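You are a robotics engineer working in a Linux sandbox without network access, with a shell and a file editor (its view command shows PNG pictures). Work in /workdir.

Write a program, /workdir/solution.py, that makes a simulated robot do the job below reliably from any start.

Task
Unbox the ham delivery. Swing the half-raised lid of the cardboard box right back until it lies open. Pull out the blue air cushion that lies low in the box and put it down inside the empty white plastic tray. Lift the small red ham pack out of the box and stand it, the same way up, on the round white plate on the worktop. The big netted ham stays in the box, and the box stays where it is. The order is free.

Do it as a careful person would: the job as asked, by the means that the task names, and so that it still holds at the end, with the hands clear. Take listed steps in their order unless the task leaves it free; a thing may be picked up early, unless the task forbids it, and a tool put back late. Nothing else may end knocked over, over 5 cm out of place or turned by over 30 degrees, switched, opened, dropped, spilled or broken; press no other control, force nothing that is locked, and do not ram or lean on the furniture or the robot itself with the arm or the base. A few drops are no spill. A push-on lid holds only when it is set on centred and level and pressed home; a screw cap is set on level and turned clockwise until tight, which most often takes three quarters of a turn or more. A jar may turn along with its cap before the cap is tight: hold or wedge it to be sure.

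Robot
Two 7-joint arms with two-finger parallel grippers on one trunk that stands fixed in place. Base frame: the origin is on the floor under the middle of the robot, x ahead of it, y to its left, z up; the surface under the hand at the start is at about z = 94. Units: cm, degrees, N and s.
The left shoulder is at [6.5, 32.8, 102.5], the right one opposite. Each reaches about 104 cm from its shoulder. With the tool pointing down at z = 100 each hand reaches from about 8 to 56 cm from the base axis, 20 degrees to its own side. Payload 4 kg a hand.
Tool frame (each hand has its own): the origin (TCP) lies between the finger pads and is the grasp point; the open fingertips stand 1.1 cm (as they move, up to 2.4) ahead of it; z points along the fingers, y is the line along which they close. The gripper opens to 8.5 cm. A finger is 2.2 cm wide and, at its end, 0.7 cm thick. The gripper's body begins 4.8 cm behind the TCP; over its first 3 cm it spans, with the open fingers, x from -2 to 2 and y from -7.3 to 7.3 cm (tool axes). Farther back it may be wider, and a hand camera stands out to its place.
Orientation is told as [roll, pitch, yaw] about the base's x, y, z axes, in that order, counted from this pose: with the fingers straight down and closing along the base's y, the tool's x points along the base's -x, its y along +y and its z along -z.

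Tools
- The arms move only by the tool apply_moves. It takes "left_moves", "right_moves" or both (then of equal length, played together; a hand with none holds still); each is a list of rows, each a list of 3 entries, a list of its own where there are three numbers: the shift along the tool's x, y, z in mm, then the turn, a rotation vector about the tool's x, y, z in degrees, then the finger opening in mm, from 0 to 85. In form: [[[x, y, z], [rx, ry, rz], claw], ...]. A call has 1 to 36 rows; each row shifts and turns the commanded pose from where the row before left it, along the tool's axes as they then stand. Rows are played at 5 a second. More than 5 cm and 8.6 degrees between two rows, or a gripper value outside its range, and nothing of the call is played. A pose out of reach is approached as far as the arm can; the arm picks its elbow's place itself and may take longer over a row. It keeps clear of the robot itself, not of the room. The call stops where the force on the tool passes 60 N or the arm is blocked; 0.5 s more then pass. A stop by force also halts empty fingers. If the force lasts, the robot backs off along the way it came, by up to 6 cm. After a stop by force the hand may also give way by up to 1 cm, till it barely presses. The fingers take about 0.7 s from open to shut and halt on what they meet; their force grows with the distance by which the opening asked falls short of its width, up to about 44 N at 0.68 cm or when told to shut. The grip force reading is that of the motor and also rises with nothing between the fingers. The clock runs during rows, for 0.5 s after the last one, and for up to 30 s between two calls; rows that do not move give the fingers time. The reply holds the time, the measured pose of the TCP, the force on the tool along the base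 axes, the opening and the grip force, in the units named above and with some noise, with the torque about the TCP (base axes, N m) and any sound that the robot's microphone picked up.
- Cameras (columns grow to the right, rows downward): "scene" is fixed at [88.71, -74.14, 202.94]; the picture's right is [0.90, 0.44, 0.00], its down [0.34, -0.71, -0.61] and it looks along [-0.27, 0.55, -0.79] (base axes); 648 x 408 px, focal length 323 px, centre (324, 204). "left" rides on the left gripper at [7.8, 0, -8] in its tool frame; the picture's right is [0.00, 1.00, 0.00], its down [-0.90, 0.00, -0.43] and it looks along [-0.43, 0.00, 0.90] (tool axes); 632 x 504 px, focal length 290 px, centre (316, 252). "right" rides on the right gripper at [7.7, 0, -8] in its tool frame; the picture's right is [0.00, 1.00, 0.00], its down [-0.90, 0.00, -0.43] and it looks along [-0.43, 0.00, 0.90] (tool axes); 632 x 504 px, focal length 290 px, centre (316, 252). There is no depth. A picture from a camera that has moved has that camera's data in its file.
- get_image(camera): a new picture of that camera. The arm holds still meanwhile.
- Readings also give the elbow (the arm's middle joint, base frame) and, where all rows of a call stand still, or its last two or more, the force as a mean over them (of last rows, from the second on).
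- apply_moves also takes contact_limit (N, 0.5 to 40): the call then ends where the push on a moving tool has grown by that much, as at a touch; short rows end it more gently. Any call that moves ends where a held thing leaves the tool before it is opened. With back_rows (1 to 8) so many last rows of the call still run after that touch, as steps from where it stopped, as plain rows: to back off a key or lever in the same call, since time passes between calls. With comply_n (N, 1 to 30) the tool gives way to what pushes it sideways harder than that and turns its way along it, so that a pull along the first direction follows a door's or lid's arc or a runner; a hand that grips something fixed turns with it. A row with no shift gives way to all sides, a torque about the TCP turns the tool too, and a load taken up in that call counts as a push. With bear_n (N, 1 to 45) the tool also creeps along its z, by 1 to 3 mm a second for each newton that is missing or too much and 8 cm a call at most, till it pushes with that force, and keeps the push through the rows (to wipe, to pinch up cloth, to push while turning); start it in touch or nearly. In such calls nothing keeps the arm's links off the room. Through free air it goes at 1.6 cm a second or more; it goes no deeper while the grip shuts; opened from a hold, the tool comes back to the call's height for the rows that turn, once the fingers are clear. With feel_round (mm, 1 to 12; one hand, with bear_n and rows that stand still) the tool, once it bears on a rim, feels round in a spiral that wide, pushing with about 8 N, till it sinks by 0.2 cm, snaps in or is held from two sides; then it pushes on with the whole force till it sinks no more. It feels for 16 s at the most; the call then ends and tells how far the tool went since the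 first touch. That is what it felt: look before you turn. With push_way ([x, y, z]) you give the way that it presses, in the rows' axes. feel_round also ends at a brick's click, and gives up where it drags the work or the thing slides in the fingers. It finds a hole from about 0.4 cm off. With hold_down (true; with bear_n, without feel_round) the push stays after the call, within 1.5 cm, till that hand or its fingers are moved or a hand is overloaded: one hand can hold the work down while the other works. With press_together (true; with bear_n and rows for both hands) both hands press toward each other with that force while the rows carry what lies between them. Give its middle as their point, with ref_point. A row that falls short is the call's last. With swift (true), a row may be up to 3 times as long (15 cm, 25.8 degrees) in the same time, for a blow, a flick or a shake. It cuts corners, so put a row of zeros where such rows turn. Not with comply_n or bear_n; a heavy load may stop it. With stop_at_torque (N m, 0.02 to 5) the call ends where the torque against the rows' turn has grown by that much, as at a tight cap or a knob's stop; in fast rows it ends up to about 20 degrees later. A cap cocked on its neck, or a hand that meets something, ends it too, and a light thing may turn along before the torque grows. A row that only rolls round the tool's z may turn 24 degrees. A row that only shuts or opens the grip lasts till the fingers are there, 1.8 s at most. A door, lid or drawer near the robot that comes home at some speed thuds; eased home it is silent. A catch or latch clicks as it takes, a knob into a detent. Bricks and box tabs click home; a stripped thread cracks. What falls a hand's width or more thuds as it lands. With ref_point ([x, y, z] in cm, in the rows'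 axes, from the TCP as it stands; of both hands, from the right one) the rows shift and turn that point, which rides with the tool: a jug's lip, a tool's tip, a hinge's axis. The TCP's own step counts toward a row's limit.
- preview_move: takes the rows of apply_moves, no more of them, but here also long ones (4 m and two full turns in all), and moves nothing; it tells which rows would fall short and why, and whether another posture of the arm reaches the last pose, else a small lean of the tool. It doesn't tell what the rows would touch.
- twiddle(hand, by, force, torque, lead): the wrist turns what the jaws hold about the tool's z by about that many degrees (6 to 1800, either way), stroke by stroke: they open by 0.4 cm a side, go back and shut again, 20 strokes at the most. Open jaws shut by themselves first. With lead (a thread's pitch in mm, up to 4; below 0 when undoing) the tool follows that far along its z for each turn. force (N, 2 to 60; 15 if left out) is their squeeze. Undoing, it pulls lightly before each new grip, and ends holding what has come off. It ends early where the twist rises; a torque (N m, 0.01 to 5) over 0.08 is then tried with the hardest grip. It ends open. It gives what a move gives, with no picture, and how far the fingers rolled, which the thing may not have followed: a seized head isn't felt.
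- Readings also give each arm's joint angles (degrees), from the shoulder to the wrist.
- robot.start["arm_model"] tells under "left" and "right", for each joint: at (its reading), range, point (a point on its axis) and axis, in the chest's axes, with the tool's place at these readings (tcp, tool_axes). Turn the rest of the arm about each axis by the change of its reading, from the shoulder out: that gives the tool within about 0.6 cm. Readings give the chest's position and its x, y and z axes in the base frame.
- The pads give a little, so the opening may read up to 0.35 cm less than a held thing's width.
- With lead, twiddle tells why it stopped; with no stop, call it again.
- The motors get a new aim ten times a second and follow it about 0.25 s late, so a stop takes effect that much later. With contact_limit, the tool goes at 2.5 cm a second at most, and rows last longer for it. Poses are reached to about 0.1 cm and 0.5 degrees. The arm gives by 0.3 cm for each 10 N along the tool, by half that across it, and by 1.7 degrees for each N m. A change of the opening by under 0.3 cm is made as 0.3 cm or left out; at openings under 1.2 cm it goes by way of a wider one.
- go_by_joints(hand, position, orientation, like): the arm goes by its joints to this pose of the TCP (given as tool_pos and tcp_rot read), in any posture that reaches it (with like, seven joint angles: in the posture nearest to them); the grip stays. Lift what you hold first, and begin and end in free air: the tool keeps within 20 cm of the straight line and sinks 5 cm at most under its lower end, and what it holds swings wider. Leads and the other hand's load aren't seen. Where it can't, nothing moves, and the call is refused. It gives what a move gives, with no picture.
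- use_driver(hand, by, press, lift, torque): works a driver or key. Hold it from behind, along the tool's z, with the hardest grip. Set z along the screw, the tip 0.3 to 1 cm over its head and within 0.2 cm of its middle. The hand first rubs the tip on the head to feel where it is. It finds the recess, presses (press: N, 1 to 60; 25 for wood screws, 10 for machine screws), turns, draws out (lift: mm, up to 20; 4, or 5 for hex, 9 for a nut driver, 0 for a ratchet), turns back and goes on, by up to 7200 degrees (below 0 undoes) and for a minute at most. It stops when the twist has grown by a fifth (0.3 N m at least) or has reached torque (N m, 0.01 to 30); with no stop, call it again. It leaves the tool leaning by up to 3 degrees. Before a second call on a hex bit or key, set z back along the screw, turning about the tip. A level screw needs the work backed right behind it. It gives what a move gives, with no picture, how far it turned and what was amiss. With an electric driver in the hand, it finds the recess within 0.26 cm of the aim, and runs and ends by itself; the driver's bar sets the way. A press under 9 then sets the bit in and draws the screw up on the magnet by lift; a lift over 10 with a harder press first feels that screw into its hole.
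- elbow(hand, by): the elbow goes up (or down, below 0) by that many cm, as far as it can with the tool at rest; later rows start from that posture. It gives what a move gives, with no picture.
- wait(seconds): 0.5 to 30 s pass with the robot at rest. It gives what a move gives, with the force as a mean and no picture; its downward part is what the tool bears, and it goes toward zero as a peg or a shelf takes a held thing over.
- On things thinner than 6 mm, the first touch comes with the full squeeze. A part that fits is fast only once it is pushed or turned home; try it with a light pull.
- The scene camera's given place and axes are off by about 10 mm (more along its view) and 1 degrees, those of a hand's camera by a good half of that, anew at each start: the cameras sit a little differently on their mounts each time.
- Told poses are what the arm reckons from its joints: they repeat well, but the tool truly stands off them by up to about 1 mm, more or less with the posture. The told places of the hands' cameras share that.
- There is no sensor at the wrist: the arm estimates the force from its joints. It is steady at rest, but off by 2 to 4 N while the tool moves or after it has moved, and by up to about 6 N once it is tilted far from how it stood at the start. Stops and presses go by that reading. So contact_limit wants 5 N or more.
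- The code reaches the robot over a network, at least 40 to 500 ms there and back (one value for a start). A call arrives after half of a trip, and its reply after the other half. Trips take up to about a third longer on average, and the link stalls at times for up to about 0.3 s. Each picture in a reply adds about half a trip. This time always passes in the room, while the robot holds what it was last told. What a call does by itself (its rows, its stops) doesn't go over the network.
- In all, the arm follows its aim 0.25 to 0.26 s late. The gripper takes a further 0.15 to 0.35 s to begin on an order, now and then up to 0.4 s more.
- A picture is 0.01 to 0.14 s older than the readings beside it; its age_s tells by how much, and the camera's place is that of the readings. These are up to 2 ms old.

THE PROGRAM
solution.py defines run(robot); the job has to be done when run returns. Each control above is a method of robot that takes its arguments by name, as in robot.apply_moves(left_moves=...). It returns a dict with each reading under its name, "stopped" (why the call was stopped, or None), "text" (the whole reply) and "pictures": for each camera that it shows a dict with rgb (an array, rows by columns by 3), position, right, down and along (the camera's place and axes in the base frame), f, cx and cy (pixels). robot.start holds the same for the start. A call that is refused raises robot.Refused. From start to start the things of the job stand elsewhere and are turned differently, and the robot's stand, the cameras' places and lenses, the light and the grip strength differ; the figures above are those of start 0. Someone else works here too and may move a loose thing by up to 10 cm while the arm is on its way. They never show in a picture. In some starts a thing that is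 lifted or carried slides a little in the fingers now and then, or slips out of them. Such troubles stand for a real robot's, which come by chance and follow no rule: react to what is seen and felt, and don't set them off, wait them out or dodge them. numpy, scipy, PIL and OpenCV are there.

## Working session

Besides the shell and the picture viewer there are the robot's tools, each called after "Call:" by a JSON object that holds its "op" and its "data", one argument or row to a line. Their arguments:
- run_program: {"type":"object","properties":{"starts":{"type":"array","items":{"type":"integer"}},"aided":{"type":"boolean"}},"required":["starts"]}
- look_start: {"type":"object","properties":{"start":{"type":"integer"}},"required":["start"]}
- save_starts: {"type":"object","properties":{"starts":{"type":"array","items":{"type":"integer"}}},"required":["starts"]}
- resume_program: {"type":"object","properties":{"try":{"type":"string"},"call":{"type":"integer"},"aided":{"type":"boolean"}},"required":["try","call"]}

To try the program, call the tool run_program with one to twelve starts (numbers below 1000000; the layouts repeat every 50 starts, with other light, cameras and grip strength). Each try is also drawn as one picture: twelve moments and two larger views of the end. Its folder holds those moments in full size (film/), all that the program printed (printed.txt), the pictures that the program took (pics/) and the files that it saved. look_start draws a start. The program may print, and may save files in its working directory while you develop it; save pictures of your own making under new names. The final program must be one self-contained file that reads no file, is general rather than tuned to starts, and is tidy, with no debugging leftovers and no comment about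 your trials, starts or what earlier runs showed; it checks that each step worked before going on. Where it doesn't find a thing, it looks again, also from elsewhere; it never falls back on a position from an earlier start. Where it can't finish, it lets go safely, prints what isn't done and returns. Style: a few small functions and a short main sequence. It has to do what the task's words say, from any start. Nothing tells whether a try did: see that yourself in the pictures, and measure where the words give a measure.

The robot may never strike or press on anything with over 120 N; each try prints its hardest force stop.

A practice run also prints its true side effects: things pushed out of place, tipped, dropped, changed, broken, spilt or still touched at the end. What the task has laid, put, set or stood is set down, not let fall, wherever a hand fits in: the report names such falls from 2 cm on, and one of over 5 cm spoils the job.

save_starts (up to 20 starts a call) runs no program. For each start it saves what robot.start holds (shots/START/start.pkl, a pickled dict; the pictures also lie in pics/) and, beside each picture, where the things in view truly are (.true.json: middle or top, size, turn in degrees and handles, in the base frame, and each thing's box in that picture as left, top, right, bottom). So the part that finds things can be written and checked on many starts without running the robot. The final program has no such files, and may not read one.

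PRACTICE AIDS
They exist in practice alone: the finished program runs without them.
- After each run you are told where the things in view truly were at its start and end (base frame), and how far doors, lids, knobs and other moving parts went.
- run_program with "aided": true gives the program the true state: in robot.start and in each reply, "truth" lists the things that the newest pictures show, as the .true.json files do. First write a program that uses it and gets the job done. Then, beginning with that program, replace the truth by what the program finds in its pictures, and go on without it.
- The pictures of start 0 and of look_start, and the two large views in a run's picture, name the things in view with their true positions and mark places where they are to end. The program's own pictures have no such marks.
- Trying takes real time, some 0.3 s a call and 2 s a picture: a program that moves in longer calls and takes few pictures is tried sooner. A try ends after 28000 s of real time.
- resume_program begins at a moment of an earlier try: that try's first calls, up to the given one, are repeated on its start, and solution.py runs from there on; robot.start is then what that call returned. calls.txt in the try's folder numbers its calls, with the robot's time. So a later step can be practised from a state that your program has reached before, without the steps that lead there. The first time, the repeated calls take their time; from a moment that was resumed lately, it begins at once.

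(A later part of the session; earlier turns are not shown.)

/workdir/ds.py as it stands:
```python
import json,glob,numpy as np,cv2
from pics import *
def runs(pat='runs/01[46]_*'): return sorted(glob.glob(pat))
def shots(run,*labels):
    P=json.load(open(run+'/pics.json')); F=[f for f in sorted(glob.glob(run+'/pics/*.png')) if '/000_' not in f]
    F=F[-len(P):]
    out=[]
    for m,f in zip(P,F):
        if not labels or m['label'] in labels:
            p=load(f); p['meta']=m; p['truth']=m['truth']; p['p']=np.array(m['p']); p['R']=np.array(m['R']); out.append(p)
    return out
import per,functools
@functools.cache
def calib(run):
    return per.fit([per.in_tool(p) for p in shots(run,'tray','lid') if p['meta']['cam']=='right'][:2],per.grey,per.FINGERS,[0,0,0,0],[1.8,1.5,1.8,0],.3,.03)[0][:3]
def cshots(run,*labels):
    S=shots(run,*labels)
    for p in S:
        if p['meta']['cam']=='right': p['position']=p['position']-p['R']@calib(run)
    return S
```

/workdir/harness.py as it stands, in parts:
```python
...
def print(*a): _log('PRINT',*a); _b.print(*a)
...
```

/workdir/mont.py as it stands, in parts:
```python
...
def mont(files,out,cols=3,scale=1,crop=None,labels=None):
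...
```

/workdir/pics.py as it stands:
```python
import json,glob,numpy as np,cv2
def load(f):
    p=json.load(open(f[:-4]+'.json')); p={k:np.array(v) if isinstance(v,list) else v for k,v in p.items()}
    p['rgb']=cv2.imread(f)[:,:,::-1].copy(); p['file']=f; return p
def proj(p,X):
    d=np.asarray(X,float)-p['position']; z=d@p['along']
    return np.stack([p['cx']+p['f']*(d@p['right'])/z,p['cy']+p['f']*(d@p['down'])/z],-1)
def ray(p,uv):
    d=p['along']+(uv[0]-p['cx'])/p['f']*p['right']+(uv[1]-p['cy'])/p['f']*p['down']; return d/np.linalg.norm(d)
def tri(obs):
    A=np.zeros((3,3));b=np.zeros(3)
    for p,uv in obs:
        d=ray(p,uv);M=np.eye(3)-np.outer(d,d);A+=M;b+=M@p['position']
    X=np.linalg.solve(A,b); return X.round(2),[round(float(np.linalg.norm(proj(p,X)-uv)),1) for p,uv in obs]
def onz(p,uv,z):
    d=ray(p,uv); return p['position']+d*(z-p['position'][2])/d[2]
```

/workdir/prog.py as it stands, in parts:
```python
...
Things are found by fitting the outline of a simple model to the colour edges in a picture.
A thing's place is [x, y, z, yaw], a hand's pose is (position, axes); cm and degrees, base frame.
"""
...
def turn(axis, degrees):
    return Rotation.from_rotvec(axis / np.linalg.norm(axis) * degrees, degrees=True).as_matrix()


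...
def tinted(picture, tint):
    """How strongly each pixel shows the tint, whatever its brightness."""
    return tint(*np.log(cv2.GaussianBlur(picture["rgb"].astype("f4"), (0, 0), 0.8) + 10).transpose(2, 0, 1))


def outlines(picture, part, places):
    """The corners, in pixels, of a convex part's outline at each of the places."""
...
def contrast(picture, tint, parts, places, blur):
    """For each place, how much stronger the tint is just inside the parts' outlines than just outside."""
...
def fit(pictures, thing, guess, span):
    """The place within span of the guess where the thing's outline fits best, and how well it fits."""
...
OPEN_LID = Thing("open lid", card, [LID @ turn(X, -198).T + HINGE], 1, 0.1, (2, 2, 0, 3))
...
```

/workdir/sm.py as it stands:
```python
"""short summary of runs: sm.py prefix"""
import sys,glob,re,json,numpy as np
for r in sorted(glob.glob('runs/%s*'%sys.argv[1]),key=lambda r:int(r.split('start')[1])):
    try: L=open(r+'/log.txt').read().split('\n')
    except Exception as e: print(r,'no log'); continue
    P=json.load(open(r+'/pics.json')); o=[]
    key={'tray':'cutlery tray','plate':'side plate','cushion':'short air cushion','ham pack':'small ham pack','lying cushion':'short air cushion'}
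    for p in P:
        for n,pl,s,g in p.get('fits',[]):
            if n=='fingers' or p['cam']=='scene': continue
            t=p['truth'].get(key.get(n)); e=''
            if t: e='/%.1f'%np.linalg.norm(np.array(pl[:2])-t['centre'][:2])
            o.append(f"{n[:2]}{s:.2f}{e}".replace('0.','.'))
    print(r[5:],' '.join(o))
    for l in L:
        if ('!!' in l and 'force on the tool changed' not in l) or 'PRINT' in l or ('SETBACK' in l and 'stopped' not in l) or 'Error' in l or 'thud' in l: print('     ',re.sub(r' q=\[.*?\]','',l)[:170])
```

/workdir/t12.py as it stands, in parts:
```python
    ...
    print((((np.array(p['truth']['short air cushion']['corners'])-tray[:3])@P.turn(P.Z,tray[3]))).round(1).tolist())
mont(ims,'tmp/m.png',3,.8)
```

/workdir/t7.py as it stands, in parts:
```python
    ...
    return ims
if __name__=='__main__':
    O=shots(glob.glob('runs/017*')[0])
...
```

```bash
cd /workdir && python sm.py 020; grep -v 'fingers \[' runs/020_start58/log.txt | cut -c1-170 | head -16; grep -A8 -B3 '!! stopped.*left\|slid' runs/020_start60/log.txt | grep -v 'fingers \[' | sed 's/ q=\[[^]]*\]//;s/guess=\[[^]]*\]//' | cut -c1-150
```

```text
020_start57 bo.44 op.19 tr.86/.3 cu.47/.3 cu.49/.2 tr.48/.2 tr.87/.3 pl.45/.2 ha.49/.3 ha.42/.1 pl.43/.5 ha.41/.1
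020_start58 bo.34
         SETBACK the hand fell short of its aim
      t=34.5 r p=[64.1, -22.8, 124.6] e=7.6 r=[-23.0, 30.0, -136.0] F=[3.3, 3.1, -1.1] gap=8.51 !! the hand fell short of its aim
         SETBACK the hand fell short of its aim
      t=42.5 r p=[38.0, -44.1, 123.9] e=22.4 r=[-8.0, 11.0, -107.0] F=[1.8, 0.3, 0.0] gap=0.0 !! the hand fell short of its aim
         SETBACK the hand fell short of its aim
      t=49.0 r p=[37.9, -44.1, 123.9] e=22.4 r=[-8.0, 11.0, -107.0] F=[0.5, 0.4, -0.8] gap=0.0 !! the hand fell short of its aim
         SETBACK the hand fell short of its aim
      t=55.4 r p=[37.9, -44.1, 123.9] e=22.4 r=[-8.0, 11.0, -107.0] F=[1.3, 0.6, 0.3] gap=0.0 !! the hand fell short of its aim
         SETBACK the hand fell short of its aim
      t=61.9 r p=[37.9, -44.2, 124.0] e=22.4 r=[-7.0, 11.0, -107.0] F=[1.4, -0.2, -1.0] gap=0.0 !! the hand fell short of its aim
      PRINT Not done: opening the lid (the hand fell short of its aim).
020_start59 bo.26 op.11 tr.95/.3 cu.39/.2 cu.47/.5 tr.48/.2 tr.84/.3 pl.48/.2 ha.48/.3 ha.36/.3 pl.20/18.9 pl.53/.2 pl.31/.3 ha.44/.1
020_start60 bo.36 op.19 tr.82/.2 cu.43/.3 cu.47/.2 tr.47/.6 tr.71/.2 pl.44/.6 ha.47/.2 ha.38/.1 pl.17/9.4 pl.47/.4 pl.36/.6 ha.27/.6 pl.44/.5 ha.30/25.3 ha.26/24.2 ha.24/31.5 ha.18/62.5 ha.35/.1 ha.29/.1 pl.36/.6 ha.34/.1
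         SETBACK the ham pack was not found
020_start61 bo.25 op.14 tr.69/1.0 cu.41/.5 cu.46/.4 tr.37/1.3 tr.64/1.1 pl.44/1.1 ha.47/.5 ha.43/.3 pl.17/2.9 pl.50/1.0 pl.33/1.3 ha.32/.6
020_start62 bo.40 op.23 tr.80/.4 cu.44/.2 cu.49/.1 tr.40/.5 tr.79/.5 pl.53/.2 pl.44/.1 ha.47/.3 ha.38/.1 pl.41/.7 ha.43/.2
020_start63 bo.37 op.23 tr.46/.4 cu.49/.2 cu.49/.4 tr.41/.7 tr.48/.3 pl.43/.7 ha.45/.3 ha.42/.1 pl.36/.6 ha.39/.3
020_start64 bo.29 op.16 tr.93/.3 cu.48/.2 cu.48/.2 tr.49/.1 tr.92/.3 pl.69/.3 pl.57/.3 ha.46/.2 ha.43/.1 pl.47/.4 ha.40/.2
020_start65 bo.38 op.17 tr.83/.7 cu.41/.4 cu.46/.3 tr.46/.8 tr.82/.7 pl.41/.2 pl.43/.2 ha.46/.5 ha.37/.2 pl.42/.9 ha.38/.3
020_start66 bo.28 op.13 tr.59/.5 cu.39/.1 cu.49/.1 tr.46/.6 tr.60/.5 pl.45/.5 ha.48/.2 ha.39/.3 pl.50/.8 ha.36/.3
020_start67 bo.37 op.14 tr.57/1.0 cu.44/.3 cu.48/.3 tr.42/1.1 tr.56/1.1 pl.48/1.0 pl.45/1.1 ha.46/.5 ha.40/.4 pl.41/1.1 ha.37/.5
020_start68 bo.38 op.13 tr.54/.8 cu.48/.1 cu.47/.2 tr.44/1.1 tr.54/.8 pl.45/.8 pl.43/.9 ha.45/.2 ha.41/.3 pl.43/.9 ha.41/.3
t=2.5 l p=[25.0, 45.0, 122.0] e=0.1 r=[0.0, -50.0, -25.0] F=[-0.5, -1.0, -2.4] gap=8.51 q=[-70, -14, 19, 106, -42, 106, -72] 
   FIT #0 box [88.17, -19.44, 94.0, -0.09] s=0.22 guess=[65.0, -20.0, 94.0, 0.0] 0.4s 
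t=19.0 r p=[48.1, -41.9, 126.0] e=0.0 r=[-0.0, 50.0, -115.0] F=[2.1, 2.9, -1.0] gap=8.51 q=[-56, 19, -20, 65, -44, 104, 93] 
   FIT #1 box [88.21, -19.46, 94.0, -1.07] s=0.34 guess=[88.2, -19.4, 94.0, -0.1] 0.0s 
t=22.7 r p=[59.8, -39.4, 124.0] e=0.1 r=[-73.0, 0.0, 145.0] F=[4.5, 3.3, -1.5] gap=0.0 q=[-48, 25, -13, 80, -68, 86, 14] 
t=28.9 r p=[72.8, 5.8, 125.1] e=0.2 r=[-73.0, 0.0, 144.0] F=[4.5, 2.0, 0.3] gap=0.0 q=[6, 31, -18, 69, -62, 31, -11] 
t=30.6 r p=[72.3, -13.2, 124.9] e=0.1 r=[-73.0, 0.0, 144.0] F=[4.9, 4.0, -1.1] gap=0.0 q=[-17, 28, -20, 75, -68, 50, 1] 
   SETBACK the hand fell short of its aim
t=34.5 r p=[64.1, -22.8, 124.6] e=7.6 r=[-23.0, 30.0, -136.0] F=[3.3, 3.1, -1.1] gap=8.51 q=[-11, 49, -42, 7, -4, 117, 32] !! the hand fell short of its aim
t=35.9 r p=[64.2, -23.0, 124.5] e=0.1 r=[-23.0, 30.0, -136.0] F=[3.0, 2.9, -1.4] gap=8.51 q=[-11, 49, -42, 6, -4, 117, 32] 
   SETBACK the hand fell short of its aim
t=42.5 r p=[38.0, -44.1, 123.9] e=22.4 r=[-8.0, 11.0, -107.0] F=[1.8, 0.3, 0.0] gap=0.0 q=[-58, 17, -49, 57, 2, 118, 84] !! the hand fell short of its aim
t=44.8 r p=[38.0, -44.1, 123.9] e=0.0 r=[-8.0, 11.0, -107.0] F=[1.7, 0.3, 0.0] gap=8.51 q=[-58, 17, -49, 57, 2, 118, 84] 
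   SETBACK the hand fell short of its aim
t=49.0 r p=[37.9, -44.1, 123.9] e=22.4 r=[-8.0, 11.0, -107.0] F=[0.5, 0.4, -0.8] gap=0.0 q=[-58, 17, -50, 57, 2, 118, 84] !! the hand fell short of its aim
t=51.3 r p=[37.9, -44.1, 123.9] e=0.0 r=[-8.0, 11.0, -107.0] F=[0.5, 0.3, -0.5] gap=8.51 q=[-59, 17, -49, 57, 2, 117, 84] 
```

```bash
cd /workdir && cat > vw.py <<'EOF'
"""vw.py run name [cols] : draws fits of a thing"""
from ds import *; from mont import mont
import prog as P, sys
from PIL import Image
TH={t.name:t for t in vars(P).values() if isinstance(t,P.Thing)}
def S2(r):
    S=shots(r)
    for p in S:
        if p['meta']['cam']=='right' and p['meta'].get('mount') is not None: p['position']=p['position']-p['R']@np.array(p['meta']['mount'])
    return S
def fits(r,name): return [(p,np.array(f[1]),f[2],np.array(f[3])) for p in S2(r) for f in p['meta'].get('fits',[]) if f[0]==name]
def drawn(p,thing,pl,tint=False):
    im=p['rgb'].copy()
    if tint: im=np.uint8(np.clip(P.tinted(p,thing.tint)*60+128,0,255))[...,None].repeat(3,2)
    for part in thing.parts: cv2.polylines(im,[np.int32(P.outlines(p,part,pl[None])[0])],True,(0,255,0),1)
    return Image.fromarray(im)
if __name__=='__main__':
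    F=fits(sys.argv[1],sys.argv[2]); t=TH[sys.argv[2]]
    mont([drawn(p,t,pl) for p,pl,s,g in F],'tmp/m.png',int(sys.argv[3]),float(sys.argv[4]),labels=['%.2f'%f[2] for f in F])
EOF
python vw.py runs/020_start60 'ham pack' 4 .7
python - <<'EOF'
import re,glob,numpy as np,prog as P
from scipy.spatial.transform import Rotation as R
o=[]
for f in glob.glob('runs/0[12][089]_*/log.txt'):
    if int(f[5:8])<18: continue
    for l in open(f):
        m=re.match(r't=\S+ r p=(\[.*?\]) e=(\S+) r=(\[.*?\]).*q=(\[.*?\])',l)
        if not m: continue
        p,r,q=[np.array(eval(m[i])) for i in(1,3,4)]; A=R.from_euler('xyz',r,degrees=True).as_matrix()@P.DOWN
        w=p-31*A[:,2]-P.SHOULDER; n=np.linalg.norm(w)
        sl=np.arccos(np.clip((31.4**2+n*n-42.1**2)/(2*31.4*n),-1,1)); b=np.degrees(np.arccos(w@A[:,2]/n)-sl)
        o.append([n,b,q[5],q[3],float(m[2])])
o=np.array(o)
for lo in range(96,120,2):
    k=(o[:,1]>=lo)&(o[:,1]<lo+2)
    if k.any(): print(lo,k.sum(),'q6',np.percentile(o[k,2],[0,50,100]),'q4min',o[k,3].min(),'short',(o[k,4]>6).sum())
for lo in np.arange(70,74,.5):
    k=(o[:,0]>=lo)&(o[:,0]<lo+.5)
    if k.any(): print(lo,k.sum(),'q4',np.percentile(o[k,3],[0,50,100]))
EOF
```

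```text
96 28 q6 [ 96.  98. 106.] q4min 12.0 short 0
98 28 q6 [ 98. 101. 105.] q4min 14.0 short 0
100 11 q6 [102. 104. 113.] q4min 14.0 short 0
102 21 q6 [103. 104. 115.] q4min 16.0 short 0
104 41 q6 [104. 105. 110.] q4min 14.0 short 0
106 53 q6 [106. 108. 112.] q4min 13.0 short 0
108 40 q6 [109. 110. 115.] q4min 13.0 short 0
110 55 q6 [110. 112. 115.] q4min 13.0 short 0
112 5 q6 [112. 112. 113.] q4min 28.0 short 0
116 20 q6 [117. 117. 118.] q4min 6.0 short 5
70.0 27 q4 [30. 32. 34.]
70.5 28 q4 [26. 29. 31.]
71.0 7 q4 [23. 24. 28.]
71.5 23 q4 [18. 22. 25.]
72.0 59 q4 [13. 17. 20.]
72.5 9 q4 [12. 14. 15.]
73.0 2 q4 [6.  6.5 7. ]
```

View /workdir/tmp/m.png

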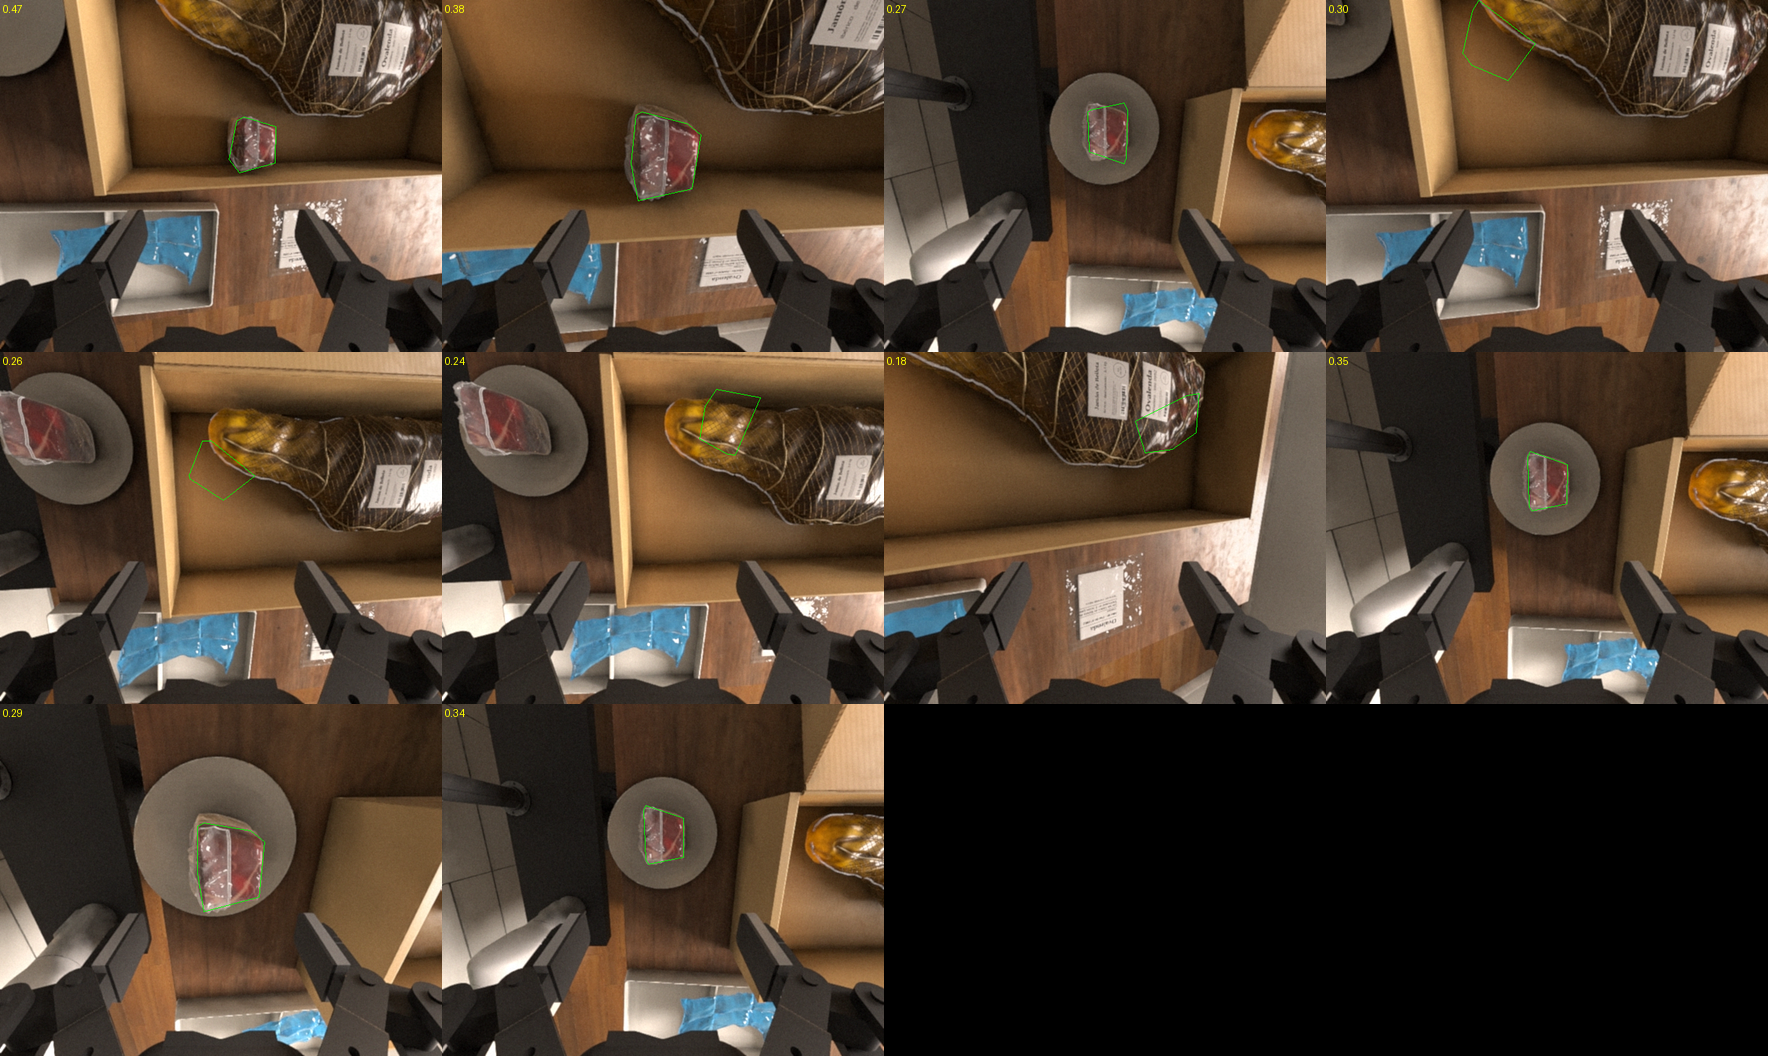

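```bash
cd /workdir && python - <<'EOF'
from vw import *
ims=[];lab=[]
for r in ('59','66','68','62'):
    p,pl,s,g=fits('runs/020_start'+r,'open lid')[0]
    ims+=[drawn(p,P.OPEN_LID,pl).crop((60,120,500,350)),drawn(p,P.OPEN_LID,pl,True).crop((60,120,500,350))]; lab+=[f'{r} {s:.2f} {pl.round(1)}',str(g)]
mont(ims,'tmp/m.png',2,1.4,labels=lab)
EOF
```

```text
(no output)
```

View /workdir/tmp/m.png

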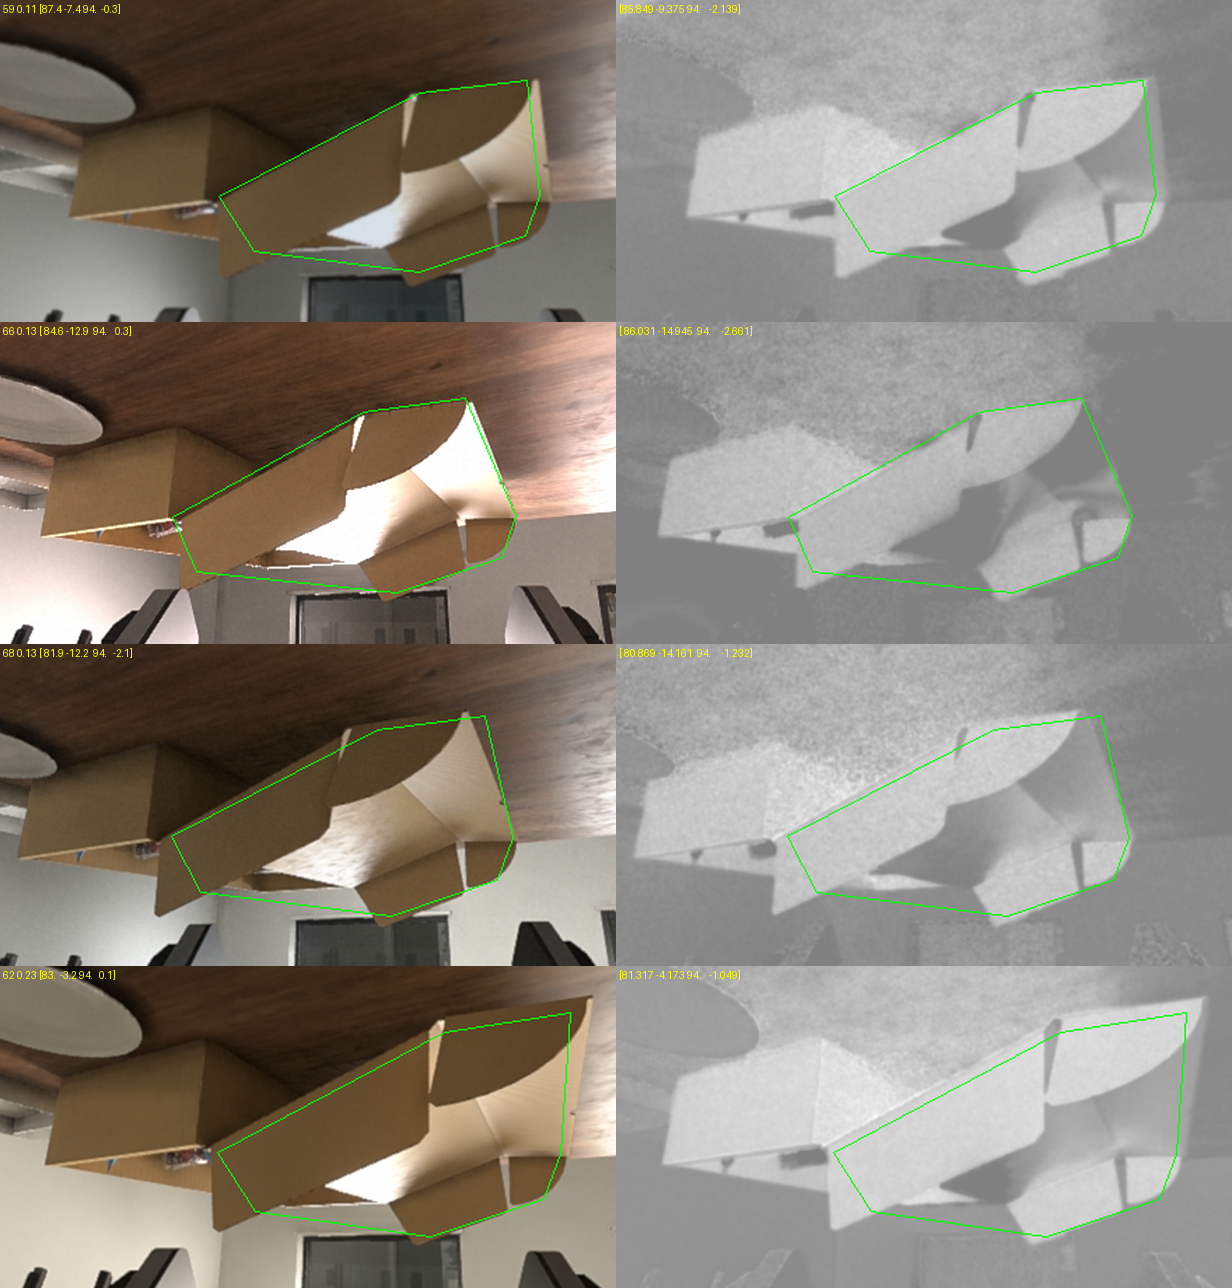

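```bash
cd /workdir && cat > t14.py <<'EOF'
from vw import *
D=[]
for r in runs('runs/019*')+runs('runs/020*'):
    S=shots(r); L=[p for p in S if p['meta']['cam']=='left']
    if not L: continue
    n=int(r.split('start')[1])%50
    import tr
    T=json.load(open(f'shots/{n}/pics/000_scene.true.json')) if 0 else None
    box=np.array([f[1] for p in S for f in p['meta'].get('fits',[]) if f[0]=='box'][-1])
    true=np.array([round((box[0]-81.8)/5)*5+81.8,round((box[1]+3.7)/5)*5-3.7,94,0]); print(r[-7:],(box-true).round(1))
    D.append((L[-1],P.tinted(L[-1],P.card),true,box,L[0] if len(L)>1 else None))
def parts(V,a=198): return [(V*[s,-1,-1])@P.turn(P.X,-a).T+P.HINGE for s in(-1,1)]
V=np.array([(30.5,0,0),(30.5,31,0),(30.5,43,4.5),(34,38,11),(34.5,29,12),(34.5,1,13)],float)
rng=np.random.default_rng(0)
for it,b in enumerate((1,.7,.5,.4)):
    pl=[P.fit([d[0]],P.OPEN_LID._replace(parts=parts(V)),d[2],(1.2,1.2,1,1.5))[0] for d in D]
    m=np.mean([p-d[2] for p,d in zip(pl,D)],0); pl=[p-m for p in pl]
    f=lambda V:np.mean([P.contrast(d[0],d[1],parts(V),p[None],b)[0] for d,p in zip(D,pl)])
    s=f(V)
    for k in range(500):
        W=V.copy(); W[rng.integers(6)]+=rng.normal(size=3)*b*[.4,1,1]; t=f(W)
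        if t>s: V,s=W,t
    print(s,m.round(1),V.round(1).tolist())
np.save('tmp/flap.npy',V)
T=P.OPEN_LID._replace(parts=parts(V),span=(3,3,1,4))
ims=[]
for d in D:
    pl,s=P.fit([d[0]],T,d[3],T.span); print(round(s,2),(pl-d[2]).round(1),[round(P.fit([d[0]],T._replace(parts=parts(V,a)),d[3],T.span)[1],2) for a in(160,180)], d[4] and round(P.fit([d[4]],T,d[3],T.span)[1],2))
    ims.append(drawn(d[0],T,pl).crop((60,120,500,350)))
mont(ims[6:12],'tmp/m.png',3,1.2)
EOF
python t14.py
```

```text
start51 [-0.1 -0.8  0.  -0.6]
start52 [-0.8 -0.9  0.  -1.9]
start53 [-0.2 -0.   0.  -0.2]
start54 [-0.6 -0.2  0.   0.2]
start55 [-1.3 -0.4  0.   1.2]
start56 [-0.6 -0.8  0.  -0.9]
start57 [-0.3 -0.   0.  -0.5]
start59 [-1.  -0.7  0.  -2.1]
start60 [-2.  -0.2  0.  -0.9]
start61 [-1.8 -0.2  0.  -1.9]
start62 [-0.5 -0.5  0.  -1. ]
start63 [-0.1  2.   0.  -1. ]
start64 [-0.3  1.3  0.  -1.7]
start65 [-1.  -0.3  0.  -1.2]
start66 [-0.8 -1.2  0.  -2.7]
start67 [-0.5  1.   0.   0.7]
start68 [-0.9 -0.5  0.  -1.2]
0.49262023 [ 0.3  0.  -0.7  0. ] [[31.3, 2.4, -2.5], [32.1, 36.9, 2.4], [30.2, 42.6, 4.2], [34.6, 39.9, 9.3], [34.7, 32.2, 11.3], [33.7, 2.3, 12.0]]
0.49809074 [-0.4 -0.   0.1 -0.4] [[32.0, 2.2, -1.3], [32.5, 36.8, 2.4], [30.6, 42.2, 4.5], [33.9, 40.8, 9.3], [33.8, 31.0, 11.2], [32.8, 1.9, 12.1]]
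0.45640397 [-0.1  0.2 -0.   0. ] [[32.4, 2.8, -1.0], [32.3, 36.7, 2.2], [31.3, 42.4, 4.9], [33.3, 40.9, 8.9], [34.1, 31.0, 11.3], [33.0, 2.4, 12.3]]
0.41087598 [-0.2  0.1  0.  -0.1] [[32.4, 2.8, -1.0], [32.2, 36.8, 2.2], [31.3, 42.4, 4.9], [33.3, 40.9, 8.9], [34.4, 30.9, 11.2], [33.1, 2.4, 12.5]]
0.3 [-1.2 -0.3 -0.  -0.8] [np.float32(0.04), np.float32(0.08)] 0.03
0.35 [-0.7 -0.2 -0.  -0.1] [np.float32(0.05), np.float32(0.08)] 0.04
0.32 [-0.2  0.5  0.1  0.1] [np.float32(0.06), np.float32(0.08)] 0.05
0.31 [-0.8  1.7  0.4  0.6] [np.float32(0.04), np.float32(0.08)] 0.05
0.31 [ 0.4  0.  -0.9  0.1] [np.float32(0.07), np.float32(0.09)] 0.03
0.28 [-0.1 -0.6 -0.3 -0.3] [np.float32(0.05), np.float32(0.06)] 0.04
0.33 [-0.3 -0.2 -0.4 -0.3] [np.float32(0.04), np.float32(0.1)] None
0.3 [0.4 1.6 0.9 0.7] [np.float32(0.03), np.float32(0.1)] None
0.36 [-0.5 -0.3 -0.7 -0.5] [np.float32(0.04), np.float32(0.07)] None
0.32 [ 1.2 -1.  -0.6  0.4] [np.float32(0.05), np.float32(0.06)] None
0.3 [-0.8  0.3  0.3 -0.2] [np.float32(0.04), np.float32(0.08)] None
0.27 [0.1 0.7 0.1 0.4] [np.float32(0.05), np.float32(0.06)] None
0.32 [-1.3  0.4  0.2 -0.4] [np.float32(0.04), np.float32(0.1)] None
0.27 [-0.1 -0.3  1.  -0.2] [np.float32(0.04), np.float32(0.09)] None
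0.29 [ 0.8 -0.3 -0.7  0.3] [np.float32(0.04), np.float32(0.07)] None
0.29 [-0.  -0.9  0.1 -0.6] [np.float32(0.04), np.float32(0.08)] None
0.29 [0.6 0.1 0.3 0. ] [np.float32(0.04), np.float32(0.08)] None
```

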